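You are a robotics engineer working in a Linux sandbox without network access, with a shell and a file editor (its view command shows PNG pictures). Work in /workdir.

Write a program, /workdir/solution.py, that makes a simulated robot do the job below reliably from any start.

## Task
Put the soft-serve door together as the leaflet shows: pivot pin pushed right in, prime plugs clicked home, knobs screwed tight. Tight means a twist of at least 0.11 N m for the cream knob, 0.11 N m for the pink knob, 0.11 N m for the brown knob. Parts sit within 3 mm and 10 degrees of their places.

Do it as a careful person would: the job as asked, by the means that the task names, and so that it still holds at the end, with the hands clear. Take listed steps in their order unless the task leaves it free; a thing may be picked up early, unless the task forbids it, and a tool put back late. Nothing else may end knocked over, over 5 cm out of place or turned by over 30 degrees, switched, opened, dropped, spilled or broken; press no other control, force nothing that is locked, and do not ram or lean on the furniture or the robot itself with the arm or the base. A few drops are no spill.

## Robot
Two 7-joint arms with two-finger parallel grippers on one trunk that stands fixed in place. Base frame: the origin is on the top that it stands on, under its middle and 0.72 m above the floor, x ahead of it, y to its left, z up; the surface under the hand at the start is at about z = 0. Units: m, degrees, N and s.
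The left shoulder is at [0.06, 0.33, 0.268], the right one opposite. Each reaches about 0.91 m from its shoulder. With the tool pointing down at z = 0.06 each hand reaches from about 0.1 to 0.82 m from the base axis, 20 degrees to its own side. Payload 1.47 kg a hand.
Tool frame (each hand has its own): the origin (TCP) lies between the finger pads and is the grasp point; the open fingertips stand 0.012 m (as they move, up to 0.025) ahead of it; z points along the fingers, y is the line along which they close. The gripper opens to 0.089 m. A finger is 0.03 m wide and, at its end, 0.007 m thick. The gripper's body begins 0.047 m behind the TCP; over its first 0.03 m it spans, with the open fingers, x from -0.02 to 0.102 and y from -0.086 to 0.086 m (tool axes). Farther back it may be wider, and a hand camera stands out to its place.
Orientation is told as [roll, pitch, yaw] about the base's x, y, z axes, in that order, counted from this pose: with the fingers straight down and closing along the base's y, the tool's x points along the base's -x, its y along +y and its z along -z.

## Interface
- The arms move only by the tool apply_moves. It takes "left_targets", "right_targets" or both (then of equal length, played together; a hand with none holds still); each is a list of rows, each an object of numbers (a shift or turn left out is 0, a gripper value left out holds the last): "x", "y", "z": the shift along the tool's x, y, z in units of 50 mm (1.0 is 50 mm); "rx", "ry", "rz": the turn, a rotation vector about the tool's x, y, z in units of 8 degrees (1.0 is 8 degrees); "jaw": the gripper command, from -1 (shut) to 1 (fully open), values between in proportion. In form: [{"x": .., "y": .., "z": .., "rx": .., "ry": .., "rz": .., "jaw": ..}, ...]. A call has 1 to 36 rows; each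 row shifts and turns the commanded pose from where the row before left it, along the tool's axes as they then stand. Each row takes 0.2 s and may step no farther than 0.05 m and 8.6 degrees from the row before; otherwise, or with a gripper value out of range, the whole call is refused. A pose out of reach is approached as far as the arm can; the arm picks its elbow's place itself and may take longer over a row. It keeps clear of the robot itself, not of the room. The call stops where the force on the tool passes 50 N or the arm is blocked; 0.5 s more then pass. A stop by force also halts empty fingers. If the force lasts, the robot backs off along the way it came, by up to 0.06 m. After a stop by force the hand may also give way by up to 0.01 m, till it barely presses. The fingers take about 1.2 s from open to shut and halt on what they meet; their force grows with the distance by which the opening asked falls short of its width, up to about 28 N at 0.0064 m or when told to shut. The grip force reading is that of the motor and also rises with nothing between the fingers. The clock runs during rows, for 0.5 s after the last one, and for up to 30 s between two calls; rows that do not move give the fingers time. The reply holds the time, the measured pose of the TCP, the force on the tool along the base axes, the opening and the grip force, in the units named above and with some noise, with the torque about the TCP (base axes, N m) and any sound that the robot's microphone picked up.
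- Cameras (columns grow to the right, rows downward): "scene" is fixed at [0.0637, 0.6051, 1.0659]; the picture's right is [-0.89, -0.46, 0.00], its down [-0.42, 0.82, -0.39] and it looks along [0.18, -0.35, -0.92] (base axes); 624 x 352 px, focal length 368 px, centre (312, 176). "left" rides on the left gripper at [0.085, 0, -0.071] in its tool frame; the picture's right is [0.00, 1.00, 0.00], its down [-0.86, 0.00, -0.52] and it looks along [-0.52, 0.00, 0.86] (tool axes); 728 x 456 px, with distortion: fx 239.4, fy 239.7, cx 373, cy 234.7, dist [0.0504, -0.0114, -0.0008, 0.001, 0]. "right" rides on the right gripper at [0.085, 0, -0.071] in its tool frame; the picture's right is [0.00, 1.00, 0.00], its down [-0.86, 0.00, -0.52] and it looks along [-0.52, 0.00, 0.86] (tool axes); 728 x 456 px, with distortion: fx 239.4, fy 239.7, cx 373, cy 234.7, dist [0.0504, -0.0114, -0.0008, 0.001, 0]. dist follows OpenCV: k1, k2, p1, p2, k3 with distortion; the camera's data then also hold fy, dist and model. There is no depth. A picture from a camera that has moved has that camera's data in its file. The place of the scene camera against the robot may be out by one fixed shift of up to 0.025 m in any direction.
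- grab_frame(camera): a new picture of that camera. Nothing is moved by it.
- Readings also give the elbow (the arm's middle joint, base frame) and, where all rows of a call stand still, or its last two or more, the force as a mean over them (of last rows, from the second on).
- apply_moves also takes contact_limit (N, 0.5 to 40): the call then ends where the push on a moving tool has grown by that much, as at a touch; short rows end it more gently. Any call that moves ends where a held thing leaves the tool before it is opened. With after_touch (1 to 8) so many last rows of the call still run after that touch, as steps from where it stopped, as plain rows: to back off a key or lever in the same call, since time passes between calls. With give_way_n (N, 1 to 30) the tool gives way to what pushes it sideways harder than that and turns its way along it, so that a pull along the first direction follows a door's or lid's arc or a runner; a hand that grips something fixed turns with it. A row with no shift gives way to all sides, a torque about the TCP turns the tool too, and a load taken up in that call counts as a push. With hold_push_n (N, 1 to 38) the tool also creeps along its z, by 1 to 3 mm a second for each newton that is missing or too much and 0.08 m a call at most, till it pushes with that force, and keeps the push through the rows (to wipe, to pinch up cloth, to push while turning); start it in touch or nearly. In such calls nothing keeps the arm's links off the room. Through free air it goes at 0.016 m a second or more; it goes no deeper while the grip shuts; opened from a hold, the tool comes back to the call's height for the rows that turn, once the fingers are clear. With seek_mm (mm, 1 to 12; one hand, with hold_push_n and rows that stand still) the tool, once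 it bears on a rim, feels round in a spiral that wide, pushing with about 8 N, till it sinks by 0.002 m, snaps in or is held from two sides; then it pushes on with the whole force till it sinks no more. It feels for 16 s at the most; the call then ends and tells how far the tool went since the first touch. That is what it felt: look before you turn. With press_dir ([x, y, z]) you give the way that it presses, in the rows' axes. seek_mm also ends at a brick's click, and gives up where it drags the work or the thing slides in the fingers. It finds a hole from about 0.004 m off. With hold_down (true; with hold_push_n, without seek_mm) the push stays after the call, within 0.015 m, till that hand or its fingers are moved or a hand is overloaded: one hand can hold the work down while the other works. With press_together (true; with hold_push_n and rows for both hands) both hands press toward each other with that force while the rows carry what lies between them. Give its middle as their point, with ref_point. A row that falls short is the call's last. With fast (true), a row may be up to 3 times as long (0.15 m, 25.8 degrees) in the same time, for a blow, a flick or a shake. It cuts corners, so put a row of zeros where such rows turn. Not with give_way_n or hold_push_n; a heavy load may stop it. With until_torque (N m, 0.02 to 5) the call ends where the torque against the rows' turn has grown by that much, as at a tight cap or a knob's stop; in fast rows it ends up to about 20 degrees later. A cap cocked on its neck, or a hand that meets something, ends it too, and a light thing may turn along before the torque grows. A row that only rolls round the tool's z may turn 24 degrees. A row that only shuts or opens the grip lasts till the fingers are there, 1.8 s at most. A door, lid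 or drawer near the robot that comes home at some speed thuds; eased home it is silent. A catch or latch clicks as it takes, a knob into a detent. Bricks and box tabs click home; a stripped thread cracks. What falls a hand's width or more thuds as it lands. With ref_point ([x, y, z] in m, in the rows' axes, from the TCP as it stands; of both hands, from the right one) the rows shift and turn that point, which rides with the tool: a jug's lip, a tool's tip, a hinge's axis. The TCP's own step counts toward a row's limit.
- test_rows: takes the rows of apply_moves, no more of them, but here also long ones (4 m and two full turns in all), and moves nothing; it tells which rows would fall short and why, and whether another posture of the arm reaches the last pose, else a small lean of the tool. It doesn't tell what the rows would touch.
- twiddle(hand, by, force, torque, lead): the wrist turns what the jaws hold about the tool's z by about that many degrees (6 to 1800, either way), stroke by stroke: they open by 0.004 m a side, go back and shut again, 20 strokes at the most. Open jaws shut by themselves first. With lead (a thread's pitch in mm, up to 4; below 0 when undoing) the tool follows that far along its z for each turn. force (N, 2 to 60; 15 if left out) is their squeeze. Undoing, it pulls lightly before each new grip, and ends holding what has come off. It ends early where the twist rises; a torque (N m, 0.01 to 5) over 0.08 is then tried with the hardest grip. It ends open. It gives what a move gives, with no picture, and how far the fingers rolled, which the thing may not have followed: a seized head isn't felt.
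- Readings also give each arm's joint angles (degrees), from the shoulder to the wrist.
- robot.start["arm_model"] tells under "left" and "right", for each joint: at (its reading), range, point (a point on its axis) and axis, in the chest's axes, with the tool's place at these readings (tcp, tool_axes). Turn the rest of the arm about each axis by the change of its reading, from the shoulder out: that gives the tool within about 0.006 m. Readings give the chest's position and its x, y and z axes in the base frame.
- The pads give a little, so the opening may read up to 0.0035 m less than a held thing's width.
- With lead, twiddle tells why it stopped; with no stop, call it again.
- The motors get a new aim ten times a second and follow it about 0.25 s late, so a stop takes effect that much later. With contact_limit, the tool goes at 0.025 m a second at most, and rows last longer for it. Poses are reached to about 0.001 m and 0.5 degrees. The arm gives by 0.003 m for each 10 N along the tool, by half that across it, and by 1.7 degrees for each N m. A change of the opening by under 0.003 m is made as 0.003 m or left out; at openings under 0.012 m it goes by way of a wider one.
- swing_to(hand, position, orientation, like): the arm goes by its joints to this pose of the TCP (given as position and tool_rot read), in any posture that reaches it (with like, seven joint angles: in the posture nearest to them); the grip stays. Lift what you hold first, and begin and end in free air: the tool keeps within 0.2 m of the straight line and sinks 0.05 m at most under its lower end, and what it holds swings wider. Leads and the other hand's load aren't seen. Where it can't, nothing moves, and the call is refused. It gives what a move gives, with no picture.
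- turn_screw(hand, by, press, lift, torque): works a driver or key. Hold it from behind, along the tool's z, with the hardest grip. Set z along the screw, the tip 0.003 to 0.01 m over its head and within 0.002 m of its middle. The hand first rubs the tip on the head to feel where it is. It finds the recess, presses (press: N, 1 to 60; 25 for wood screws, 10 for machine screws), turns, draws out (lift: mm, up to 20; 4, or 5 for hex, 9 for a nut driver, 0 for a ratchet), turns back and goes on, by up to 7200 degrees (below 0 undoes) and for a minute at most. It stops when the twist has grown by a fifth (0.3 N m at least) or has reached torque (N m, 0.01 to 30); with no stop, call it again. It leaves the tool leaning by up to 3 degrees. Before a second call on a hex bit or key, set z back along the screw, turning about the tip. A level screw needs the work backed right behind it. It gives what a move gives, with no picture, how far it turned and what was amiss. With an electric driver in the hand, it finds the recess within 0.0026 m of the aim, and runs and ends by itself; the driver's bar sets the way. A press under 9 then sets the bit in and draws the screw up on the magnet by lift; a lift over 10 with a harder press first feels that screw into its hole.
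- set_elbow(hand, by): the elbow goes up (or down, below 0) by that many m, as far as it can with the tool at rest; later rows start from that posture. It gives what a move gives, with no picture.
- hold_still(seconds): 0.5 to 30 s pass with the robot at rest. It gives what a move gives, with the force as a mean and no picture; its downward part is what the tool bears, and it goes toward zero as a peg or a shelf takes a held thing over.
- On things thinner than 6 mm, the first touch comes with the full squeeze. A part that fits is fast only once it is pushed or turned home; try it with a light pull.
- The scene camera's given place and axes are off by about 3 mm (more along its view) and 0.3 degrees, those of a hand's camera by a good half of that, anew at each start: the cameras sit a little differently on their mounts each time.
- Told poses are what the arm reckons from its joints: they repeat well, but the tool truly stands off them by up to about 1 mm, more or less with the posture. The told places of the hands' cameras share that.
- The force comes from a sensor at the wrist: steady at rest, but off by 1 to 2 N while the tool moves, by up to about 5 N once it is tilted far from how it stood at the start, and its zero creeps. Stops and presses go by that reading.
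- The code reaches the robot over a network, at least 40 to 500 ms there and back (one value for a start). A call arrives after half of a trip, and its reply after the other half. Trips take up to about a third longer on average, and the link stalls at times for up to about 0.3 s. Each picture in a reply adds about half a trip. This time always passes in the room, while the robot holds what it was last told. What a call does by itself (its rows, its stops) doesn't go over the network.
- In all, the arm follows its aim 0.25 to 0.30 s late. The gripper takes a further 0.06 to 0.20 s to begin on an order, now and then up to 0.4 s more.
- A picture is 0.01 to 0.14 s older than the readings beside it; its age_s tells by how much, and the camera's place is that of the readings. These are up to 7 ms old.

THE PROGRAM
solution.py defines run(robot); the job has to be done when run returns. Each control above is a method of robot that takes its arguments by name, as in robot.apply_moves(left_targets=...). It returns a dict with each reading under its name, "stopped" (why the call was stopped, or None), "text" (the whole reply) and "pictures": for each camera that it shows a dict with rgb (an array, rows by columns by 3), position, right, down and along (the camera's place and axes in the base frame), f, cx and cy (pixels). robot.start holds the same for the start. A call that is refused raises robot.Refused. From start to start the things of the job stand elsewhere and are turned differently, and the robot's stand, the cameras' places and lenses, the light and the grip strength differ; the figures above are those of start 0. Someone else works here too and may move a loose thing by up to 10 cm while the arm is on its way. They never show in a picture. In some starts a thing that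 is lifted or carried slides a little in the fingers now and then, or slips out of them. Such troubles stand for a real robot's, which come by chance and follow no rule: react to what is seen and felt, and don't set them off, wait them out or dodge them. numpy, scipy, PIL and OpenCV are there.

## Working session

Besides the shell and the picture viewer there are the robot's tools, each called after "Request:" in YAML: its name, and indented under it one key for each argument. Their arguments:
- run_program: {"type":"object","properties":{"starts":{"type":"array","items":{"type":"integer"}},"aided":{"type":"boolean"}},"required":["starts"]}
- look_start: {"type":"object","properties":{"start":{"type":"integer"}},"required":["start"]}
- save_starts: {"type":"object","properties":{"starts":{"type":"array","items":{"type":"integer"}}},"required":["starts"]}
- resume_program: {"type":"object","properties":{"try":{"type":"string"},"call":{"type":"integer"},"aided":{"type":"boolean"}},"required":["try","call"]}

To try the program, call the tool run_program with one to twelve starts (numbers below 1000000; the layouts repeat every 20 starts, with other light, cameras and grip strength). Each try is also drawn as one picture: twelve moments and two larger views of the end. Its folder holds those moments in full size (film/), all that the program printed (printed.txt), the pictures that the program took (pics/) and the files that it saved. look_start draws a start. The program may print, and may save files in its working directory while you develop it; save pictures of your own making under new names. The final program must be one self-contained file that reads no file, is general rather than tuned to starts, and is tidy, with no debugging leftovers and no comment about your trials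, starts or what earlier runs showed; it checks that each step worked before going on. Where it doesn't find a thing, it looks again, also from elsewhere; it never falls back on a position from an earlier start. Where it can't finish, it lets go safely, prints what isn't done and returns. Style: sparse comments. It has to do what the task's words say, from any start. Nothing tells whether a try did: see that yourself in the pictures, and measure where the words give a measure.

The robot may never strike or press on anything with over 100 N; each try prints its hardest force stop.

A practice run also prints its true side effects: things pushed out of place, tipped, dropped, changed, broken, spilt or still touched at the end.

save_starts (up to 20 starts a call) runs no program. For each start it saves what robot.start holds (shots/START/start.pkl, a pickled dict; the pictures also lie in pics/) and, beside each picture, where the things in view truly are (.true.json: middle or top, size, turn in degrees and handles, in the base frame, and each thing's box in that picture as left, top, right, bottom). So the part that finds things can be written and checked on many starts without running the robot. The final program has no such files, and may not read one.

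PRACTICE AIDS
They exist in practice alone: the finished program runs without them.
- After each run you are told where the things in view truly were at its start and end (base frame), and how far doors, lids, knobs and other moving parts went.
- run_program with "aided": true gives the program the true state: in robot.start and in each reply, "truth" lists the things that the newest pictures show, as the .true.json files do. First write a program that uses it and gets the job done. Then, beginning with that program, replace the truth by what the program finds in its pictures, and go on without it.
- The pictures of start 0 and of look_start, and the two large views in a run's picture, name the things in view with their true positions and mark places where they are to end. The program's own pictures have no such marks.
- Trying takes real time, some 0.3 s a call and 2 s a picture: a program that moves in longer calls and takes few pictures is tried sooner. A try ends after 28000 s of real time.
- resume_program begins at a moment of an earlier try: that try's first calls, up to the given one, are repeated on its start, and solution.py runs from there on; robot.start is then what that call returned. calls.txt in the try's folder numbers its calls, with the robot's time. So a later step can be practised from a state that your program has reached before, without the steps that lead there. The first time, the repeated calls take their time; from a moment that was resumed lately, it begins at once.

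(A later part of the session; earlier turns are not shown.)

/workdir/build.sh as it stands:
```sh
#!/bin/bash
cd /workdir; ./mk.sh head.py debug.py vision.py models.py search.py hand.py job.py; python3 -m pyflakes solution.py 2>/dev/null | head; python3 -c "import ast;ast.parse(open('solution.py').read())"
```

```bash
cd /workdir; cat dev/job.py
```

```text
@dataclass
class Kind:
    """How one sort of part is handled. Lengths in mm, along the part's axis from its leading end."""
    shape: Shape
    length: float
    width: float     # between the fingers
    spread: float    # opening that clears it
    tips: float      # where the fingertips go
    sunk: float      # depth in the rack
    entry: float     # depth in the door
    shorts: range    # how far from its seat it may be let go on purpose
    slack: float     # how much earlier it may stop and still be well inside
    push: float      # N
    symmetry: float  # degrees after which it looks the same; 0 for round
    spins: tuple     # turns of the hand about the part's axis
    leans: tuple = (0, 6, 11, 16, 21, 27, -8, -16, -24)
    tilts: tuple = (0,)


ANY = (0, 30, -30, 60, -60, 90, -90, 135, -135, 180)
KINDS = {
    'seal': Kind(SEAL, 4, 19, 42, -4, 5, 12, range(7, 16), 7, 4, 0, (0, 15, -15, 180, 165, -165), (0, 8, -8, 15, -15), (0, 5, -5, 9, -9)),
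    'liner': Kind(LINER, 90, 34, 46, 81.6, 35, 79, range(1), 36, 9, 0, ANY),
    'valve': Kind(VALVE, 82, 25, 35, 68, 35, 55, range(10), 25, 6, 180, (0, 30, -30, 50, -50, 70, -70, 180, 150, -150)),
    'lever': Kind(LEVER, 71, 11, 24, 27, 9, 21, range(1), 1.5, 4, 360, (0, 30, -30, 60, -60)),
    'pin': Kind(PIN, 174, 6, 22, 103, 12, 154, range(69, 70), 45, 5, 0, (0, 8, -8, 16, -16, 24, -24), (0,)),
    'card': Kind(CARD, 60, 3, 20, 27, 20, 12, range(1), 6, 4, 360, (-90, 90)),
    'plug': Kind(PLUG, 40, 18, 30, 25, 23, 22, range(12, 13), 4, 12, 0, ANY),
    'knob': Kind(KNOB, 48, 26, 40, 24, 12, 6, range(1), 2, 4, 0, ANY),
}
TOE = 6
# Where along its axis a loose part can be pinched, and how wide it is there.
WAISTS = {
    'seal': ((2, 19),),
    'liner': ((85, 34), (50, 24), (30, 24)),
    'valve': ((70, 25), (30, 18)),
    'lever': ((47, 11), (56, 11), (38, 11), (5, 17), (16, TOE), (0, 71)),
    'pin': ((103, 6), (75, 6), (48, 6), (166, 17)),
    'card': ((52, 3), (52, 50), (30, 50), (8, 50), (8, 3), (0, 60), (18, 60), (-18, 60)),
    'plug': ((31, 18), (8, 10), (0, 40)),
    'knob': ((35, 26), (5, 18), (0, 48)),
}
ALONG_Y = pose(turn=(90, 0, 0))
TWIST = 0.16
THREAD = 6
CAGE = 5.5
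LUG = 13.4
FLAT = 'seal', 'card'
# The parts that go straight to the door once they are found again, and how far short of the seat they are let go.
DIRECT = {'seal': 5, 'card': 0, 'plug': 12}
GOALS = 'home', 'stand', 'lie'


class Stand:
    """The door or a rack, with the parts that are on it."""

    def __init__(self, name, shape, plate=None):
        self.name, self.shape, self.plate = name, shape, plate
        self.frame = None
        self.parts = {}

    def members(self, but=None):
        return [(self.shape, np.eye(4))] + [(part.kind.shape, place) for part, place in self.parts.items() if part is not but]


class Part:
    def __init__(self, name, rack, slot, seat):
        self.name, self.sort = name, name.split()[-1]
        self.kind = KINDS[self.sort]
        self.rack, self.slot, self.seat = rack, slot, seat
        self.last_seen, self.misses, self.blocked = None, 0, []
        rack.parts[self] = slot

    def by_faces(self):
        return self.sort == 'card' and self.kind.width < CAGE

    def grip(self, spin, lean, tilt):
        """The tool's pose in the part's frame."""
        if self.sort == 'pin':
            tips = inv(ALONG_Y) @ at(0, -self.kind.tips, -12, 90)
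        else:
            tips = at(z=self.kind.tips + 8 * abs(np.sin(np.radians(lean))), yaw=180)
        return at(yaw=spin) @ tips @ DOWN @ pose(turn=(tilt, -lean, 0)) @ at(z=-reach_of_tips(self.kind.width))

    def seats(self, spin):
        """The part's places in the door that are as good as each other, the handiest for this spin first."""
        step = self.kind.symmetry
        turns = [step * round(-spin / step)] if step else [other - spin for other in self.kind.spins]
        return [self.seat @ at(yaw=turn) for turn in turns]


class Job:
    def __init__(self, robot):
        self.robot = robot
        self.hand = self.spare = self.before = self.leaflet = self.held = None
        self.loose = {}
        self.door = Stand('door', DOOR)
        seals = Stand('seal rack', SEAL_RACK, (-30, 30, -85, 85, 11))
        valves = Stand('valve rack', VALVE_RACK, (-75, 85, -85, 85, 41.6))
        levers = Stand('lever rack', LEVER_RACK, (-70, 140, -90, 90, 15))
        self.racks = seals, valves, levers
        rows = {'left': 55, 'middle': 0, 'right': -55}.items()
        self.todo = [Part(f'{side} seal', seals, at(0, y, 19), at(0, y, 122)) for side, y in rows]
        self.todo += [Part(f'{side} liner', valves, at(55, y, 7), at(0, y, 46)) for side, y in rows]
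        self.todo += [Part(f'{side} valve', valves, at(0, y, 7), at(0, y, 81)) for side, y in rows]
        self.todo += [Part(f'{side} lever', levers, at(0, y, 6), at(-32.3, y, 137.5)) for side, y in rows]
        self.todo += [Part('pivot pin', levers, at(125, 84, 32.5) @ ALONG_Y, at(-32.3, 74, 147.7) @ ALONG_Y)]
        self.todo += [Part(f'{name} card', levers, at(-55, y0, 15), at(42.4, y, 122)) for name, y0, y in (('vanilla', -40, 55), ('chocolate', 40, -55))]
        self.todo += [Part(f'{side} plug', valves, at(-50, 28 * s, 19), at(2, 102 * s, 103)) for side, s in (('left', 1), ('right', -1))]
        self.todo += [Part(f'{name} knob', levers, at(70, y0, 15), at(-32.3, y, 203)) for name, y0, y in (('cream', 0, 55), ('pink', -55, 0), ('brown', 55, -55))]

    def bodies(self, but=None):
        """All that is known to stand on the table, except for one stand or part."""
        stands = [s for s in (self.door, *self.racks) if s is not but and s.frame is not None]
        loose = [(part.kind.shape, T) for part, T in self.loose.items()]
        return [body for stand in stands for body in placed(stand.members(but), stand.frame)] + loose

    def layout(self):
        """Each stand and each part on it, with its shape and pose."""
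        stands = (self.door, *self.racks)
        return {**{s: (s.shape, s.frame) for s in stands}, **{p: (p.kind.shape, s.frame @ T) for s in stands for p, T in s.parts.items()}}

    def find(self, stand, views, middle, span, yaws):
        members, others, found = stand.members(), self.bodies(stand), []
        for _, guess in locate(views, members, middle, span, yaws, stand.plate):
            frame = fit(views, members, guess, (10, 10, 2, 0.05, 0.05, 5), others)[0]
            found.append((*support(views, placed(members, frame), others), frame))
        share, count, frame = max(found, key=lambda f: f[0])
        log('FIND', stand.name, flat(frame), [(round(f[0], 2), f[1]) for f in found])  # dev
        if share > 0.45 and count > 80:
            stand.frame = frame
            return True
        return False

    def survey(self):
        """Finds the door and the racks, and chooses the nearer arm for the work."""
        hands, views, door = [Hand(self.robot, side) for side in ('left', 'right')], [], self.door
        for x, y in ((320, 300), (440, 220), (240, 420)):
            for hand in sorted(hands, key=lambda h: abs(h.pose[1, 3])):
                hand.travel(at(x, y * np.sign(hand.base[1]), 360, 180) @ DOWN)
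                views.append(hand.look())
            if (self.find(door, views, (0.27, 0), (0.15, 0.5), np.arange(-40, 41, 2))
                    and all(self.find(rack, views, (0.25, door.frame[1, 3]), (0.25, 0.5), np.arange(-90, 90, 3)) for rack in self.racks)):
                break
        else:
            raise Trouble('the door or a rack was not found')
        self.spare, self.hand = sorted(hands, key=lambda h: h.base[1] * door.frame[1, 3])
        self.spare.travel(at(300, 500 * np.sign(self.spare.base[1]), 360, 180) @ DOWN)
        self.calibrate()
        self.sort_colours(self.racks[2])
        self.before = self.overview(), self.layout()
        self.leaflet = self.find_leaflet(list(self.before[0].values()))

    def find_leaflet(self, views):
        members, behind = [(LEAFLET, np.eye(4))], carry(self.door.frame, (0.32, 0, 0))[:2]
        guesses = [locate(views, members, behind, (0.1, 0.2), yaw + np.arange(-3, 4, 2), cell=3 * MM)[0][1] for yaw in range(-24, 25, 8)]
        frames = [fit(views, members, guess, (10, 30, 1, 0.05, 0.05, 3), reaches=(12, 8, 5, 3, 2))[0] for guess in guesses]
        return LEAFLET_ZONE, max(frames, key=lambda frame: support(views, placed(members, frame))[0])

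    def overview(self):
        """Pictures of the whole work place, always from the same spots."""
        hand, views, middle = self.hand, {}, self.door.frame[1, 3] / MM
        for x, y in ((260, -300), (450, -330), (450, -110), (260, -110), (260, 110), (450, 110), (450, 330), (260, 300)):
            if hand.travel(at(x, middle + y, 360, 180) @ DOWN):
                views[x, y] = hand.look()
                tag('over', spot=(x, y))  # dev
        return views

    def sort_colours(self, rack):
        """Tells the cards and the knobs apart by their colours."""
        view, colours = self.refind(rack)[-1], {}
        named = {part.name: part for part in rack.parts}
        for sort, spots in (('card', np.mgrid[0:1, -20:21:4, 30:58:2]), ('knob', np.mgrid[-4:5:2, -4:5:2, 36:41:2])):
            colours[sort] = []
            for part in (part for part in rack.parts if part.sort == sort):
                points = carry(rack.frame @ part.slot, spots.reshape(3, -1).T * MM)
                rgb = np.median(view.sample(view.project(points))[~view.covered(points, self.bodies(part))], 0)
                colours[sort].append((rgb.sum(), 1 - rgb[1] / rgb[0], part.slot))
        chocolate, vanilla = sorted(colours['card'], key=lambda c: c[0])
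        brown, *light = sorted(colours['knob'], key=lambda c: c[0])
        cream, pink = sorted(light, key=lambda c: c[1])
        log('COLOURS', [(round(float(c[0]), 2), round(float(c[1]), 2), round(c[2][1, 3] / MM)) for c in (vanilla, chocolate, cream, pink, brown)])  # dev
        for name, found in (('vanilla card', vanilla), ('chocolate card', chocolate), ('cream knob', cream), ('pink knob', pink), ('brown knob', brown)):
            named[name].slot = rack.parts[named[name]] = found[2]

    def calibrate(self):
        hand, door, views = self.hand, self.door, []
        for yaw in (120, 180, 240):
            goal = door.frame @ at(5, 0, 230, yaw) @ DOWN
            hand.move(goal) if views else hand.travel(goal)
            views.append(hand.look())
        door.frame, hand.trim = fit(views, door.members(), lifted_to(door.frame, 0), (5, 5, 0.7, 0.02, 0.02, 2),
                                    reaches=(8, 5, 3, 2, 1.5), trim_sigma=(1.7, 1.7, 1.7, 0.17, 0.17, 0.17))
        log('CAL', flat(door.frame), apart(np.eye(4), hand.trim).round(2).tolist(), support(views, placed(door.members(), door.frame)))  # dev
        tag('cal', frame=door.frame)  # dev

    def room(self, tool, part, kind=None):
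        """The gap (mm) that the hand keeps when it comes down to this pose; the fingers may go closer than the rest."""
        kind = kind or part.kind
        fingers, body = [carry(tool, np.vstack(points)) for points in zip(hand_outline(kind.width), hand_outline(kind.spread))]
        room = min(4 * fingers[:, 2].min(), body[:, 2].min()) / MM
        for shape, T in sorted(self.bodies(part), key=lambda body: math.dist(body[1][:2, 3], tool[:2, 3])):
            if room < 1 or math.dist(T[:2, 3], tool[:2, 3]) > 0.35:
                break
            points = np.maximum(np.r_[fingers, body], (-np.inf, -np.inf, T[2, 3]))
            gaps = shape.gaps(carry(inv(T), points), T[2, 2] > 0.9)
            room = min(room, 4 * gaps[:len(fingers)].min(), gaps[len(fingers):].min())
        return room

    def release(self, part, grip, spin):
        """A seat for the part and how far short of it to let go, or None if this grip can't serve at the door."""
        for seat in part.seats(spin):
            if all(self.hand.reaches(self.door.frame @ seat @ at(z=mm) @ grip) for mm in (part.kind.shorts[0], part.kind.entry + 10)):
                for short in part.kind.shorts:
                    if self.room(self.door.frame @ seat @ at(z=short) @ grip, part) > 3:
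                        return seat, short

    def plans(self, part):
        """The grips that have room and are in reach at the rack and at the door, best first, each with its release."""
        kind, options = part.kind, []
        for spin, lean, tilt in product(kind.spins, kind.leans, kind.tilts):
            take = part.rack.frame @ part.slot @ part.grip(spin, lean, tilt)
            room = self.room(take, part)
            wrist = np.linalg.norm(carry(take, (0, 0, -0.25))[:2] - self.spare.base) / MM
            if room > 2:
                cost = 0.08 * abs(spin) + abs(lean) + 2 * abs(tilt) + 5 * max(0, 6 - room) + 0.5 * max(0, 220 - wrist)
                options.append((cost, spin, lean, tilt, room))
        for _, spin, lean, tilt, room in sorted(options):
            grip = part.grip(spin, lean, tilt)
            release = self.hand.reaches(part.rack.frame @ part.slot @ grip) and self.release(part, grip, spin)
            if release:
                log('GRIP', np.array((spin, lean, tilt, room, apart(part.seat, release[0])[5], release[1])))  # dev
                yield grip, *release

    def refit(self, part, check):
        """Corrects the rack's pose from a new picture; tells whether it stands about where it stood."""
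        rack, view = part.rack, self.hand.look()
        others = self.bodies(rack)
        frame = fit([view], rack.members(), lifted_to(rack.frame, 0), (6, 6, 0.4, 0.02, 0.02, 3), others, (10, 7, 4, 3, 2, 1.5))[0]
        share = support([view], placed(rack.members(), frame), others)
        own = support([view], [(part.kind.shape, frame @ part.slot)], others + placed(rack.members(), frame))
        log('REFIT', apart(rack.frame, frame), np.round(share, 2).tolist(), np.round(own, 2).tolist(), 'at', flat(frame @ part.slot), truth(part.sort, (frame @ part.slot)[:3, 3]))  # dev
        tag('rack', part=part.name, frame=frame, slot=part.slot, present=[p.name for p in rack.parts])  # dev
        if share[0] < 0.4:
            return False
        rack.frame = frame
        if check and own[0] < 0.5:
            raise Lost('it is not in its rack')
        return True

    def refind(self, rack):
        hand, views = self.hand, []
        x, y = rack.frame[:2, 3] / MM
        for spot in ((max(x + 60, 280), y), (320, y + 120), (320, y - 120)):
            if hand.travel(at(*spot, CRUISE, 180) @ DOWN):
                views.append(hand.look())
                tag('refind', rack=rack.name)  # dev
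                if self.find(rack, views, rack.frame[:2, 3], (0.16, 0.16), heading(rack.frame) + np.arange(-60, 61, 3)):
                    return views
        raise Trouble(f'the {rack.name} was not found')

    def approach(self, part):
        """Brings the open fingers round the part. Gives the plan's release, or None if the rack was moved."""
        hand, touches = self.hand, 0
        for grip, *release in self.plans(part):
< truncated lines 268-712 >
...e) for s in (self.job.door, *self.job.racks)]) > 0:
                return raised(T, mm)
        return T

    def measure(self, views, guesses):
        """How well the pictures show the part near one of the guesses, and its exact pose there."""
        shape, others, found = self.shape, self.job.bodies(), [(0, None)]
        for T in guesses if len(views) > 1 else ():
            for turns in [np.arange(0, 180, 5)] * 2 if self.part.sort == 'valve' else [(0,)]:
                scores = sum(scan([view], shape, lambda angle: T @ at(yaw=angle), turns, others) for view in views)
                T = fit(views, [(shape, np.eye(4))], T @ at(yaw=turns[np.argmax(scores)]), (3, 3, 3, 4, 4, 8), others, (4, 3, 2, 1.5))[0]
            on_door = DOOR.gaps(carry(inv(self.job.door.frame), self.middle(T)[None]))[0] < 25
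            found.append((self.plausible(views, T) and evidence(views, shape, T, others) - 0.08 * on_door, T))
        share, T = max(found, key=lambda f: f[0])
        centre = carry(T, (15.5 * MM * (self.part.sort == 'lever'), 0, self.length / 2 * MM)) if share else 0  # dev
        t = truth(self.part.sort, centre)  # dev
        log('CONFIRM', round(float(share), 2), *((centre / MM).round(), round(slant(T)), 'e', t and round(np.linalg.norm(t[0] - centre / MM))) if share > 0.38 else ())  # dev
        tag('close', found=T, share=share)  # dev
        return share, self.resting(self.right_way_up(views, T)) if share else None

    def examine(self, guess, views=(), maps=(), poses=()):
        """Looks for the part from close by, round a guess and among other likely poses."""
        close = self.close_ups(guess)
        poses = poses or [scatter(self.rng.normal(self.middle(guess), (0.025, 0.025, 0.01), (400, 3)), self.length, self.rng)]
        parts = [body for thing, body in self.job.layout().items() if isinstance(thing, Part)]
        sharp = [clues(view, view.clear_pixels() * self.tint(view), parts, 2) for view in close]
        guesses = [guess]
        for _ in range(3 if close else 0):
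            poses = [*poses, variants(guesses[-1], self.length, self.rng)]
            guesses.append(best_pose([*views, *close], [*maps, *sharp], self.shape, self.length, poses, self.rng)[1])
            poses = []
        return self.measure(close, guesses)

    def tint(self, view):
        """Where the picture's colours allow for the part."""
        return cv2.dilate(redness(view.rgb) if self.part.sort == 'seal' else 1 - greenness(view.rgb), np.ones((5, 5)))

    def sightings(self):
        """Looks for the part where it was last seen, round its rack, then wherever something new shows."""
        job, part, length = self.job, self.part, self.length
        if part.last_seen is not None:
            guess, part.last_seen = part.last_seen, None
            share, T = self.examine(guess)
            yield share + 0.07, T
        job.refind(part.rack)
        yield self.examine(part.rack.frame @ part.slot)
        (before, old), now, new = job.before, job.overview(), job.layout()
        moved = [thing for thing in old if thing not in new or np.abs(old[thing][1] - new[thing][1]).max() > 0.02]
        arrived = [new[thing] for thing in moved if thing in new]
        views = [view for spot, view in now.items() if spot in before]
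        news = [novelty(before[spot], view) * self.tint(view) for spot, view in now.items() if spot in before]
        maps = [clues(view, signs, arrived) for view, signs in zip(views, news)]
        changed, found = [old[thing] for thing in moved] + arrived, []
        for cloud in newcomers(views, news, job.bodies() + self.fixtures, changed, job.door.frame[1, 3]):
            poses = scatter(cloud, length, self.rng)
            found.append((*best_pose(views, maps, self.shape, length, [poses], self.rng), poses))
        tag('over', state=state(job), lost=part.name)  # dev
        log('GUESSES', [round(float(f[0]), 1) for f in sorted(found, key=lambda f: -f[0])][:3])  # dev
        for _, guess, poses in sorted(found, key=lambda f: -f[0]):
            share, T = self.examine(guess, views, maps, [poses])
            log('NEW', round(newness(views, news, self.shape, T, job.bodies(), changed), 2)) if share > 0.38 else 0  # dev
            yield share and share + 0.3 * (newness(views, news, self.shape, T, job.bodies(), changed) - 0.5), T

    def search(self):
        """The part's pose by the first sure sighting, or else by the best fair one."""
        best = 0, None
        for sighting in self.sightings():
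            best = max(best, sighting, key=lambda s: s[0])
            if best[0] > 0.63:
                break
        if best[0] < (0.5 if self.part.misses > 2 else 0.55):
            raise Lost('it was not found again')
        return best[1]

    def grips(self, T):
        """The ways to pinch the part where it lies, best first, each with a kind to suit."""
        sort, options = self.part.sort, []
        bites = (9, 6.5, 4.5, 3.3, 2.2) + {'seal': (1.2,), 'card': (0.6,)}.get(sort, ())
        for rank, (waist, width) in enumerate(WAISTS[sort]):
            kind = replace(KINDS[sort], width=width, spread=KINDS[sort].spread if sort == 'seal' else width + 9)
            spins = np.arange(0, 360, 6 if abs(T[2, 2]) < 0.9 else 15) + np.degrees(np.arctan2(T[2, 1], T[2, 0]))
            toe, ends = (sort, width) == ('lever', TOE), width == self.length
            middle = at(z=width / 2) @ ALONG_Y if ends else at(26 * toe)
            for spin in np.array([0, 180]) + 90 * (width < CAGE) if sort == 'card' or toe or ends else spins:
                pivot = middle @ at(z=waist, yaw=spin) @ DOWN
                x, y, z = (T @ pivot)[2, :3]
                roll, plumb = np.degrees(np.arcsin(min(1, abs(y)))), np.degrees(np.arctan2(-x, -z))
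                for lean, bite, side in product((0, 15, -15, 30, -30, 39, -39, 47, -47), bites, (0, 1, -1)) if roll < 33 else ():
                    grip = pivot @ pose(turn=(plumb + lean) * Y) @ at(side * (15.5 - bite), 0, bite - reach_of_tips(width))
                    cost = 0.1 * abs(lean) + 0.4 * roll + 2 * abs(side) + 3 * rank - 3 * bite + self.rng.uniform(0, 2 + 8 * max(0, self.part.misses - 1))
                    if side * lean >= 0:
                        options.append((cost, grip, kind))
        return [option[1:] for option in sorted(options, key=lambda option: option[0])]

    def backed_off(self, tool):
        """The tool 20 mm up, in the plane of its fingers."""
        up = tool[:3, :3] @ (tool[2, :3] * (1, 0, 1))
        return pose(20 * MM * up / np.linalg.norm(up)) @ tool

    def room_for(self, T, grip, kind):
        """The room (mm) on the way to this grip; none if the hand would meet the part elsewhere than between its fingers."""
        room = self.job.room(T @ grip, self.part, kind)
        if room > 1 and self.part.sort != 'seal':
            pinched = hand_shape(kind.width + 3).gaps(carry(inv(grip), self.shape.outline())).min() == 0
            room = 0 if pinched else min(room, self.shape.gaps(carry(grip, hand_outline(kind.spread)[1])).min())
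        if room > 1:
            room = 0 if self.crowded(T @ grip) else min(room, self.job.room(self.backed_off(T @ grip), self.part, kind))
        return room

    def bare_spots(self):
        """The roomiest place on the table to either side of the door, that of the working arm first."""
        def merit(spot):
            return min(shape.gaps(carry(inv(T), spot[None, :3, 3]), True)[0] for shape, T in bodies) - 300 * spot[0, 3]

        bodies, own = self.job.bodies() + self.fixtures, np.sign(self.hand.base[1])
        return [max((self.job.door.frame @ at(x, side * 400) for x in range(160, 320, 20)), key=merit) for side in (own, -own)]

    def can_set_up(self, grip, kind):
        """Whether the part can be set upright with this grip, and the fingers drawn off it."""
        return (self.part.sort == 'pin' or slant(grip @ DOWN) < 54) and kind.width in (KINDS[self.part.sort].width, 50)

    def lying(self, grip, kind):
        """The held part's pose just over the origin in which its middle can come lowest."""
        def drop(T):
            return (self.middle(T)[2] - carry(T, points)[:, 2].min()) / MM

        points = np.r_[self.shape.outline(), carry(grip, np.vstack(hand_outline(kind.width)))]
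        options = [DOWN @ pose(turn=(roll, 0, 0)) @ pose(turn=lean * Y) @ inv(grip) for roll in (0, 15, -15, 30, -30) for lean in range(-33, 46, 3)]
        T = min(options, key=lambda T: drop(T) + 0.03 * slant(T @ grip @ DOWN))
        return raised(pose(-self.middle(T)) @ T, drop(T) + 10)

    def places(self, goal, grip, kind, room):
        """The part's poses that this grip can serve: at home, standing on the table or lying on it; the handiest first."""
        def awkwardness(place):
            return slant(place @ grip @ DOWN) + 0.02 * abs(heading(place @ grip) % 360 - 180) + 30 * place[0, 2] * (goal == 'lie')

        part, job, sort = self.part, self.job, self.part.sort
        turns = np.arange(0, 360, 15) + np.degrees(np.arctan2(grip[0, 1], grip[1, 1]))
        if goal == 'home':
            home = job.door.frame @ part.seat @ at(z=DIRECT[sort] + 4 * (sort == 'seal')) if sort in DIRECT else part.rack.frame @ part.slot
            groups = [[home @ at(yaw=turn) for turn in {'lever': (0,), 'card': (0, 180)}.get(sort, turns)]]
        elif goal == 'stand':
            groups = [[spot @ at(z=12 * (sort == 'seal'), yaw=turn) for turn in turns[::2]] for spot in self.spots if sort not in ('pin', 'card', 'liner')]
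        else:
            lying = self.lying(grip, kind)
            groups = [[spot @ at(yaw=yaw) @ lying for yaw in range(0, 360, 20)] for spot in self.spots]
        for group in groups if goal == 'lie' or self.can_set_up(grip, kind) else ():
            yield from islice((place for place in sorted(group, key=awkwardness) if slant(place @ grip @ DOWN) < 55
                               and job.room(place @ grip, part, kind) > room and not self.crowded(place @ grip) and self.within_reach(place @ grip)), 3)

    def plans(self, T):
        """Grips for the part where it lies; first those that take it home, and among them first those with room to spare."""
        def serves(grip, kind):
            failed = any(np.abs(apart(tool, T @ grip) / (mm, mm, mm, 12, 12, 12)).max() < 1 for tool, mm in self.part.blocked)
            return not failed and self.within_reach(T @ grip) and next(self.places(goal, grip, kind, 4.5), None) is not None

        grips = self.grips(T)
        room_for = lru_cache(None)(lambda i: self.room_for(T, *grips[i]))
        for goal, room in [*product(GOALS, (6, 2.5)), ('lie', 1)]:
            usable = (plan for i, plan in enumerate(grips) if (goal == 'lie' or self.can_set_up(*plan)) and room_for(i) > room)
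            for grip, kind in islice((plan for plan in islice(usable, 400 if goal == 'lie' else 120) if serves(*plan)), 2):
                log('PLAN', goal, room, kind.width, brief(T @ grip).round(), (inv(grip @ at(z=reach_of_tips(kind.width))) @ at(z=WAISTS[self.part.sort][0][0]))[[0, 2], 3] / MM)  # dev
                yield grip, kind

    def put_away(self):
        """Takes the part in the fingers to its rack or straight to the door, or else sets it down on the table."""
        job, hand, part = self.job, self.hand, self.part
        for goal in GOALS:
            grip = job.held[1]
            place = next((place for place in self.places(goal, grip, part.kind, 3)
                          if hand.travel(lifted_to(place @ grip, CRUISE)) and hand.can_move(place @ grip)), None)
            if place is None:
                continue
            log('PLAN', goal, brief(place @ grip).round())  # dev
            if goal != 'home':
                hand.move(raised(place @ grip, 10), contact_limit=3)
                hand.set_down(height(place @ grip) - 25, part.kind.spread)
                job.held, part.last_seen = None, hand.pose @ inv(grip)
                return
            with suppress(Stuck):
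                if part.sort in DIRECT:
                    seat = part.seat @ at(yaw=heading(inv(job.door.frame) @ place))
                    return job.insert(part, grip, job.door, seat, DIRECT[part.sort])
                job.insert(part, grip, part.rack, inv(part.rack.frame) @ place, 0)
                del part.rack.parts[part]
                return
        raise Trouble('there is no place to set it down')

    def in_slot(self, T):
        """Whether the part sits in its rack; if so, its slot is adjusted to how it sits."""
        part = self.part
        off = inv(part.rack.frame @ part.slot) @ T
        foot, top = carry(off, np.outer((0, self.length * MM), Z)) / MM
        if max(np.hypot(*foot[:2]), np.hypot(*top[:2]) - 2) > 3.5 or abs(foot[2]) > (12 if part.sort == 'pin' else 3) or slant(off) > 12:
            return False
        shifts = {'seal': at(*foot[:2]), 'pin': at(z=min(foot[2], 0)), 'valve': at(yaw=(heading(off) + 90) % 180 - 90)}
        part.slot = part.rack.parts[part] = part.slot @ shifts.get(part.sort, np.eye(4))
        return True

    def retrieve(self):
        """Finds the part, and picks it up unless it is in its rack."""
        hand, part = self.hand, self.part
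        part.kind = KINDS[part.sort]
        hand.rise()
        hand.jaws(89)
        T = self.search()
        if self.in_slot(T):
            return
        part.last_seen = T
        for grip, kind in self.plans(T):
            tool, part.kind = T @ grip, kind
            hand.jaws(kind.spread)
            if not (hand.travel(lifted_to(self.backed_off(tool), CRUISE)) and hand.can_move(self.backed_off(tool))):
                part.blocked.append((tool, 30))
                continue
            thin = self.job.room(raised(tool, -2), part) < 1
            if hand.move(self.backed_off(tool), contact_limit=5):
                hand.move(raised(tool, -3 * thin), 1.5, contact_limit=2.5)
            if height(hand.pose) > height(tool) + (2 if part.sort in FLAT and hand.stopped else 3.5):
                log('TOUCH', round(height(hand.pose) - height(tool)))  # dev
                part.blocked.append((tool, 4))
                hand.move(self.backed_off(hand.aim))
                raise Lost('the fingers met something on their way to it')
            self.job.take(part, T)
            part.last_seen = None
            return
        part.last_seen, self.job.loose[part] = None, T
        raise Lost('it lies where the fingers cannot take it')


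def run(robot):
    job = Job(robot)
    try:
        job.survey()
        job.assemble()
    except (Trouble, robot.Refused) as trouble:
        log('TROUBLE', trouble)  # dev
        print(f'Stopped before the {job.todo[0].name} was fitted: {trouble}.')
        print('Not done:', ', '.join(part.name for part in job.todo))
        job.hand.look(); tag('trouble', part=job.todo[0].name, state=state(job))  # dev
    if job.hand:
        with suppress(Trouble, robot.Refused):
            job.withdraw()
```

```bash
cd /workdir; ./build.sh; sed -n 265,500p dev/job.py
```

```text
        """Brings the open fingers round the part. Gives the plan's release, or None if the rack was moved."""
        hand, touches = self.hand, 0
        for grip, *release in self.plans(part):
            def over(mm):
                return raised(part.rack.frame @ part.slot @ grip, mm)

            high = max(60, 145 - height(over(0)))
            if not hand.travel(over(high)):
                continue
            hand.jaws(part.kind.spread)
            for up, down in ((high, 25), (25, 0)):
                if not self.refit(part, down and not part.misses):
                    self.refind(part.rack)
                    return None
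                if not (hand.move(over(up), contact_limit=4) and hand.can_move(over(0)) and hand.move(over(down), contact_limit=4)):
                    log('TOUCH')  # dev
                    touches += bool(hand.stopped)
                    break
            else:
                return release
            if touches > 2:
                raise Lost('it is not where it stood')
        raise Trouble('it is out of reach')

    def pick(self, part):
        part.kind = KINDS[part.sort]
        release = next(filter(None, (self.approach(part) for _ in range(4))), None)
        if not release:
            raise Trouble('its rack keeps moving')
        del part.rack.parts[part]
        return self.take(part, part.rack.frame @ part.slot), *release

    def take(self, part, T):
        """Shuts the fingers on the part at the pose T and lifts it. Gives the grip."""
        hand, kind = self.hand, part.kind
        for _ in range(2):
            hand.jaws(kind.width if part.sort == 'seal' else 0)
            if hand.holds(kind.width):
                break
        else:
            hand.jaws(kind.spread)
            raise Lost('the grip missed it')
        self.held = part, inv(T) @ hand.pose
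        if not hand.move(raised(hand.aim, kind.sunk + 8), contact_limit=12) and hand.stopped:
            hand.jaws(kind.spread)
            part.blocked.append((T @ self.held[1], 30))
            raise Lost('it does not come up')
        return self.held[1]

    def peek(self, part, grip, name, view=None):  # dev
        view or self.hand.look()  # dev
        T = self.hand.pose @ inv(grip)  # dev
        centre = carry(T, (15.5 * MM * (part.sort == 'lever'), 0, part.kind.length / 2 * MM))  # dev
        t = truth(part.sort, centre)  # dev
        if t and np.linalg.norm(t[0] - centre / MM) < 45:  # dev
            log('HELD', name, (self.hand.pose[:3, :3].T @ (t[0] - centre / MM)), round((t[1] + 90 - heading(T) + 180) % 360 - 180), t[2])  # dev
        tag(name, part=part.name, grip=grip, door=self.door.frame)  # dev

    def ring_offset(self, view, T):
        """Where the middle of the red ring near T lies in T's plane (mm)."""
        grid = np.mgrid[-27:27.1:0.5, -24:24.1:0.5, 3:4].reshape(3, -1).T
        red = redness(view.sample(view.project(carry(T, grid * MM))))
        log('RED', round(red.sum() / 4), red @ grid[:, :2] / (red.sum() + 1e-9))  # dev
        if red.sum() / 4 < 150:
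            raise Lost('it is not to be seen')
        return red @ grid[:, :2] / red.sum()

    def regrip(self, part, grip, views, doubtful):
        """The grip as the pictures show it, as a part may slide in the fingers."""
        shape, tool = part.kind.shape, views[0].tool
        if not self.hand.holds(part.kind.width):
            raise Lost('it is not in the fingers')
        if part.sort == 'seal' or part.by_faces():
            return grip
        T = tool @ inv(grip)
        if part.sort == 'card':
            fits = [fit(views[:1], [(shape, np.eye(4))], T @ at(z=mm), (6, 1, 4, 1, 6, 1), reaches=(8, 6, 4, 3, 2, 1.5))[0] for mm in (0, -4, -8)]
            return inv(max(fits, key=lambda T: held_support(views, shape, T))) @ tool
        down = tool[:3, :3] @ (-tool[2, :3] * (1, 0, 1)) * MM
        pinch = tool @ at(z=17)
        if part.sort == 'lever':
            sags = {(mm, angle): pose(down * mm) @ pinch @ pose(turn=angle * Y) @ inv(pinch) @ T for mm in range(25) for angle in np.arange(-21, 22, 1.5)}
            scores = {sag: explained(views, shape, moved) for sag, moved in sags.items()}
            best, slight = max(scores, key=scores.get), max(score for (mm, angle), score in scores.items() if mm < 4 and abs(angle) < 7)
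            log('SLIDE sag', np.array(best), round(scores[best]), round(slight)) if scores[best] > slight + 25 else 0  # dev
            T = sags[best] if scores[best] > slight + 45 else T
        slides = [(lambda mm: pose(down * mm) @ T, np.arange(-2, 25, 0.5))]
        if part.sort == 'pin':
            slides = [(lambda mm: T @ at(z=mm), np.arange(-20, 20.1, 0.5))]
        elif doubtful:
            slides.append((lambda angle: pinch @ pose(turn=angle * Y) @ inv(pinch) @ T, np.arange(-14, 14.1, 0.5)))
        if part.kind.symmetry:
            slides.append((lambda angle: T @ at(yaw=angle), np.arange(-24, 24.1, 0.5)))
        for _ in range(3):
            options = [(held_support(views, shape, T) + 0.03, T)]
            for moved, values in slides:
                scores = scan(views, shape, moved, values)
                if scores.max() > scores[np.abs(values) <= 2].max() + 0.08:
                    options.append((held_support(views, shape, moved(values[scores.argmax()])), moved(values[scores.argmax()])))
            best = max(options, key=lambda option: option[0])[1]
            if best is T:
                break
            log('SLIDE', apart(T, best), np.round([o[0] for o in options], 2).tolist())  # dev
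            T = best
        return inv(T) @ tool

    def gauge(self, part, grip, spot):
        """The grip as it shows when the part is lowered till it touches a flat spot: a card slides, the pin tips."""
        hand, level = self.hand, spot @ grip
        hand.move(raised(level, 30), contact_limit=4)
        missed = hand.move(raised(level, -3 if part.sort == 'card' else -22), 1.5, contact_limit=2)
        early = 0 if missed else height(hand.pose) - height(level)
        log('GAUGE', round(early, 1), missed)  # dev
        hand.move(raised(hand.aim, 10))
        if part.sort == 'card':
            return at(z=early) @ grip
        if missed:
            raise Stuck('it has tipped too far')
        pinch = grip @ at(z=13)
        return pinch @ pose(turn=-np.degrees(early * MM / pinch[2, 3]) * Y) @ inv(pinch) @ grip

    def insert(self, part, grip, stand, place, short):
        """Carries the part to a place on a stand, sets it in and lets go."""
        hand, kind, frame = self.hand, part.kind, stand.frame
        threading = part.sort == 'pin' and stand is self.door
        axis, depth, slack, push = (Z, kind.sunk, 12, 14) if part.sort == 'pin' else (Z, kind.sunk, 4, kind.push)
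        if stand is self.door:
            axis, depth, slack, push = (frame @ place)[:3, 2], kind.entry, kind.slack, kind.push

        def out(mm):
            return pose(axis * mm * MM) @ frame @ place

        def left():
            return (hand.pose - out(short) @ grip)[:3, 3] @ axis / MM

        taken = grip
        for attempt in range(4):
            aside = lifted_to(at(30) @ out(depth + 10) @ grip, CRUISE)
            if not (hand.move(aside) if attempt else hand.travel(aside)):
                break
            views = [hand.look()]
            tag('cruise', part=part.name)  # dev
            if not hand.move(raised(out(depth + 10) @ grip, 40)):
                break
            views.insert(0, hand.look())
            self.peek(part, grip, 'high', views[0])  # dev
            grip = self.regrip(part, grip, views, attempt > 0)
            if attempt and part.by_faces():
                grip = self.gauge(part, grip, out(depth) @ at(5))
            if attempt and threading:
                grip = self.gauge(part, grip, raised(out(depth - 7), LUG))
                hand.move(hand.aim @ at(20))
            self.held, slid = (part, grip), np.abs(apart(inv(taken), inv(grip))[:5]).max() > 1.5
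            if slid and part.sort == 'lever' and stand is self.door:
                # A lever topples unless it is right in its pocket, so it is taken anew from its rack.
                break
            hand.move(out(depth + 10) @ grip, contact_limit=4)
            view = hand.look()
            self.peek(part, grip, 'low', view)  # dev
            others = self.bodies() + [(kind.shape, view.tool @ inv(grip))]
            frame = fit([view], [(stand.shape, np.eye(4))], stand.frame, (0.7, 0.7, 0.2, 0.02, 0.02, 0.2), others, (3, 2, 1.5))[0]
            hand.move(out(depth + 6) @ grip, contact_limit=4)
            hand.move(out(short or -10) @ grip, 2, contact_limit=push)
            before, unsure = np.inf, not short and (slid or stand is not self.door)
            log('LEFT', round(left(), 1))  # dev
            while left() < before - 1 and (unsure or left() > slack) and (attempt or part.sort not in ('seal', 'pin')):
                before = left()
                hand.seek(-axis, push)
                log('SEEK', round(left(), 1))  # dev
            if left() <= slack and (not threading or hand.caught()):
                if part.by_faces():
                    hand.move(raised(hand.aim, 0.7))
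                    hand.jaws(CAGE)
                hand.jaws(kind.spread - 2)
                stand.parts[part], self.held = place, None
                return
            self.peek(part, grip, 'stuck')  # dev
            hand.move(pose(axis * (depth + 10 - short - left()) * MM) @ hand.aim, contact_limit=15)
            hand.move(raised(hand.aim, 30))
        raise Stuck('it does not go in')

    def above(self, part, mm):
        """The tool upright over the part in the door, this far above its top."""
        x, y, z = carry(self.door.parts[part], (0, 0, part.kind.length * MM)) / MM
        return self.door.frame @ at(x, y, z + mm, 180) @ DOWN

    def push_pin(self, part, out):
        """Pushes the pin, which stands out by this much at most, home with the edge of the shut fingers."""
        hand = self.hand
        x, y, z = carry(part.seat, (0, 0, (part.kind.length + 15.5) * MM)) / MM
        home = self.door.frame @ at(x, y, z + 17, 90) @ DOWN
        hand.move(lifted_to(hand.aim, height(home) + 40))
        hand.move(home @ at(out + 12, 0, -40))
        hand.jaws(0)
        hand.move(home @ at(out + 12), contact_limit=4)
        for force in (12, 20):
            hand.move(home @ at(-14), 3, contact_limit=force)
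            log('PUSHED', apart(home, hand.pose))  # dev
            if apart(home, hand.pose)[0] < 2:
                break
        hand.move(hand.aim @ at(10))

    def press(self, part, rise, most):
        """Presses a part that stands this much too high home with the shut fingers, no harder than it needs."""
        hand, touch = self.hand, reach_of_tips(0)
        hand.move(self.above(part, touch + rise + 20))
        hand.jaws(0)
        hand.move(self.above(part, touch + rise + 4), contact_limit=4)
        hand.move(self.above(part, touch), 1.5, contact_limit=5)
        for force in range(10, most + 1, 3):
            hand.lean_on(force)
            log('PRESSED', force, apart(self.above(part, touch), hand.pose)[:3], 'snap' in hand.text)  # dev
            if height(hand.pose) < height(self.above(part, touch + 1.5)):
                break
        hand.move(raised(hand.aim, rise + 10))

    def turn_valve(self, part, yaw):
        hand, half = self.hand, at(yaw=np.clip(yaw, -20, 20) / 2)
        hand.jaws(part.kind.spread)
        hand.move(self.above(part, 35) @ inv(half))
        if hand.move(self.above(part, 14) @ inv(half), contact_limit=4):
            hand.jaws(0)
            hand.move(self.above(part, 14) @ half)
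            hand.jaws(part.kind.spread)

    def tighten(self, part):
        """Screws a knob down in short strokes that keep the camera clear of the arm."""
        hand, turned = self.hand, 0
        self.door.parts[part] = raised(self.door.parts[part], -THREAD)
        level = self.above(part, part.kind.tips + reach_of_tips(part.kind.width) - part.kind.length)
        outward = level[:2, 3] - hand.base
        start = level @ at(yaw=heading(level) - np.degrees(np.arctan2(outward[1], outward[0])) - 65)
        while turned < 360 * (THREAD + 4):
            hand.move(raised(start, max(0, THREAD - turned / 360)), contact_limit=10)
            reply = self.robot.twiddle(hand=hand.side, by=130, lead=1.0, torque=TWIST)
            hand.note(reply)
```

```bash
cd /workdir; sed -n 500,715p dev/job.py
```

```text
            hand.note(reply)
            hand.aim = hand.pose
            if hand.opening < part.kind.width + 4:
                hand.jaws(part.kind.spread - 2)
            if 'rose to the torque' in (reply['stopped'] or ''):
                log('TIGHT', turned)  # dev
                return
            turned += 130
        raise Trouble('it does not come tight')

    def standing(self, part, view, T):
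        """How far out along its axis (mm) the part stands from the pose T."""
        values = np.arange(-3, 20 if part.sort == 'lever' else 45, 0.5)
        scores = scan([view], part.kind.shape, lambda mm: T @ at(z=mm), values, self.bodies(part))
        log('STANDS', values[scores.argmax()], round(scores.max(), 2), round(scores[values < 3].max(), 2), truth(part.sort, (T @ at(z=30))[:3, 3]))  # dev
        home = scores[values < 3].max()
        if scores.max() > max(home + 0.05, 0.5):
            return values[scores.argmax()]
        if home < {'liner': 0.55, 'lever': 0.27}.get(part.sort, 0.36):
            raise Lost('it is not to be seen')
        return 0

    def valve_yaw(self, part, view, T):
        values, others = np.arange(-40, 40.1, 1), self.bodies(part)
        yaw = values[scan([view], VALVE, lambda angle: T @ at(yaw=angle), values, others).argmax()]
        return apart(T, fit([view], [(VALVE, np.eye(4))], T @ at(yaw=yaw), (0.7, 0.7, 0.5, 0.05, 0.05, 3), others, (3, 2, 1.5))[0])[5]

    def leaning(self, part, view, T):
        values = np.arange(-8, 8.1, 0.5)
        scores = scan([view], CARD, lambda angle: T @ pose(turn=angle * Y), values, self.bodies(part))
        log('STANDS', values[scores.argmax()], round(scores.max(), 2), round(scores[np.abs(values) < 2].max(), 2), truth(part.sort, (T @ at(z=30))[:3, 3]))  # dev
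        if scores.max() < 0.42:
            raise Lost('it is not to be seen')
        return scores[np.abs(values) < 2].max() < 0.8 * scores.max()

    def right_card(self, part, T):
        """Stands a leaning card up by closing the fingers loosely round it."""
        hand = self.hand
        tool = min((T @ part.grip(spin, 0, 0) for spin in (-90, 90)), key=lambda tool: abs(hand.posture(tool)[6]))
        hand.jaws(part.kind.spread + 4)
        hand.move(raised(tool, 60))
        if hand.move(tool, contact_limit=4):
            hand.jaws(CAGE)
            hand.jaws(part.kind.spread)

    def settle(self, part):
        """Looks at the part in the door and brings it right home."""
        hand, part.kind = self.hand, KINDS[part.sort]
        for attempt in range(4):
            if slant(hand.aim @ DOWN) > 30:
                hand.travel(self.above(part, 75))
            hand.move(lifted_to(hand.aim, height(self.above(part, 75))))
            hand.move(self.above(part, 75))
            view, T = hand.look(), self.door.frame @ self.door.parts[part]
            tag('done', part=part.name, door=self.door.frame, seat=self.door.parts[part])  # dev
            if part.sort == 'seal':
                if np.linalg.norm(self.ring_offset(view, T)) > 7:
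                    raise Lost('it lies beside its seat')
                return
            if part.sort == 'card':
                if not self.leaning(part, view, T) or attempt > 1:
                    return
                self.right_card(part, T)
                continue
            rise = self.standing(part, view, T)
            yaw = self.valve_yaw(part, view, T) if part.sort == 'valve' and not rise else 0
            log('YAW', round(yaw, 1)) if yaw else 0  # dev
            if rise and part.sort in ('lever', 'knob'):
                part.last_seen = T
                raise Lost('it is not right in')
            if rise and part.sort == 'pin':
                self.push_pin(part, rise + 10)
            elif rise:
                self.press(part, rise, 37 if part.sort == 'plug' else 13)
            elif abs(yaw) > 2.2:
                self.turn_valve(part, yaw)
            else:
                return
        raise Trouble('it does not go home')

    def mount(self, part):
        grip, seat, short = self.pick(part)
        self.insert(part, grip, self.door, seat, short)
        if part.sort == 'pin':
            self.push_pin(part, short + part.kind.slack)
        elif part.sort == 'plug':
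            self.press(part, 16, 37)
        elif part.sort == 'knob':
            self.tighten(part)

    def fit_part(self, part):
        """Takes the part from wherever it is to its seat in the door, unless it lies where it can't be gripped."""
        self.loose.pop(part, None)
        for _ in range(30):
            try:
                if self.held:
                    Rescue(self, part).put_away()
                elif part in part.rack.parts:
                    self.mount(part)
                elif part in self.door.parts:
                    return self.settle(part)
                elif part in self.loose:
                    return
                else:
                    Rescue(self, part).retrieve()
            except Stuck:
                log('NOTE stuck')  # dev
                continue
            except Lost as lost:
                log('NOTE', lost)  # dev
                self.held, part.misses = None, part.misses + 1
                for stand in (self.door, part.rack):
                    stand.parts.pop(part, None)
                if part.misses > 8:
                    raise
        raise Trouble('all attempts failed')

    def assemble(self):
        """Fits the parts in the leaflet's order. One that is hemmed in waits for the others of its sort."""
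        while self.todo:
            part = self.todo[0]
            log('PART', part.name)  # dev
            self.fit_part(part)
            self.todo.remove(part)
            if part in self.loose:
                self.todo.insert(sum(other.sort == part.sort for other in self.todo), part)

    def withdraw(self):
        """Puts away whatever is still in the fingers and takes the hand clear."""
        with suppress(Trouble):
            if self.held:
                Rescue(self, self.held[0]).put_away()
        if self.held:
            self.hand.set_down(0, self.held[0].kind.spread)
        self.hand.travel(self.door.frame @ at(90, 0, 360, 180) @ DOWN)


class Rescue:
    """Finds a part that fell and brings it back, by way of the bare table if one grip can't do it."""

    rng = np.random.default_rng(0)

    def __init__(self, job, part):
        self.job, self.hand, self.part = job, job.hand, part
        self.shape, self.length = part.kind.shape, part.kind.length
        self.fixtures = [job.leaflet, (MAST, np.eye(4))]
        self.spots = self.bare_spots()

    def middle(self, T):
        return carry(T, Z * self.length / 2 * MM)

    def lowest(self, T):
        return carry(T, self.shape.outline())[:, 2].min() / MM

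    def crowded(self, tool):
        """Whether the hand would come close to the leaflet or the robot's mast."""
        return clearance(carry(tool, np.vstack(hand_outline(50))), self.fixtures) < 5

    def within_reach(self, tool):
        return self.hand.reaches(tool) and clearance(self.hand.forearm(tool), self.job.bodies(self.part) + self.fixtures) > 72

    def close_ups(self, T):
        hand, views = self.hand, []
        x, y, z = self.middle(T) / MM
        outward = np.degrees(np.arctan2(y * MM - hand.base[1], x * MM - hand.base[0]))
        for yaw in (110, 180, 250):
            for back in (0, 60, 120, -60):
                spots = [at(x, y, up, outward) @ at(-back, 0, 0, yaw) @ DOWN for up in np.arange(z + 100 + abs(back), CRUISE + 40, 20)]
                spot = next((s for s in spots if self.job.room(s, self.part) > 45 and not self.crowded(s)), None)
                if spot is not None and hand.reaches(spot) and hand.travel(spot):
                    views.append(hand.look())
                    tag('close', part=self.part.name, guess=T, state=state(self.job))  # dev
                    break
        return views

    def colours(self, view, T, spots):
        """The colours at those of the part's spots (mm) that show."""
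        points = carry(T, spots * MM)
        uv = view.project(points)
        return view.sample(uv)[view.inside(uv) & ~view.covered(points, self.job.bodies())]

    def right_way_up(self, views, T):
        """Turns a card's pose over if its word shows at the foot, and a seal's if it looks down."""
        upright = T[2, 2] if self.part.sort == 'seal' else 0
        for view in views if self.part.sort == 'card' else ():
            facing = carry(inv(T), view.eye[:3, 3]) - Z * self.length / 2 * MM
            rows = [self.colours(view, T, np.array([(1.5 * np.sign(facing[0]), y, z) for y in range(-18, 19) if abs(y) > 6])) for z in (42, 49, 56, 18, 11, 4)]
            if min(map(len, rows)) > 5:
                word, foot = np.abs(np.reshape([row.mean() for row in rows], (2, 3)) @ (1, -2, 1))
                upright += (word - foot) * abs(facing[0]) / np.linalg.norm(facing)
        log('UP', round(upright, 2)) if self.part.sort == 'card' else 0  # dev
        return T @ at(z=self.length) @ DOWN if upright < 0 else T

    def plausible(self, views, T):
        """Whether the part could rest like this, is not taken for another one, and is red if it is a seal."""
        points, bodies = carry(T, self.shape.outline()), self.job.bodies()
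        gap = min(self.lowest(T), clearance(points, bodies))
        buried = np.any([shape.gaps(carry(inv(B), points + Z * 2 * MM)) == 0 for shape, B in bodies], 0).mean()
        if buried > 0.22 and abs(T[2, 2]) < 0.82:
            return False
        taken = any(shape is self.shape and np.linalg.norm(self.middle(B) - self.middle(T)) < 6 * MM for shape, B in bodies)
        if self.part.sort == 'seal':
            ring = np.vstack([self.colours(view, T, Shape().ring((0, 0, 2), 14.7).marks[:, :3]) for view in views])
            if redness(ring).sum() < 0.5 * len(ring) + 5:
                return False
        return self.lowest(T) > -4 and gap < 13 and not taken and clearance(self.middle(T)[None], self.fixtures) > 0

    def resting(self, T):
        """The pose, raised by a little if it sinks into the table or a stand."""
        points = carry(T, self.shape.outline()) - Z * (2.1 if self.part.sort == 'seal' else 0.1) * MM
        for mm in np.arange(0, 2.1, 0.25):
            lifted = points + Z * mm * MM
            if lifted[:, 2].min() > 0 and clearance(lifted, [(s.shape, s.frame) for s in (self.job.door, *self.job.racks)]) > 0:
                return raised(T, mm)
        return T
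```

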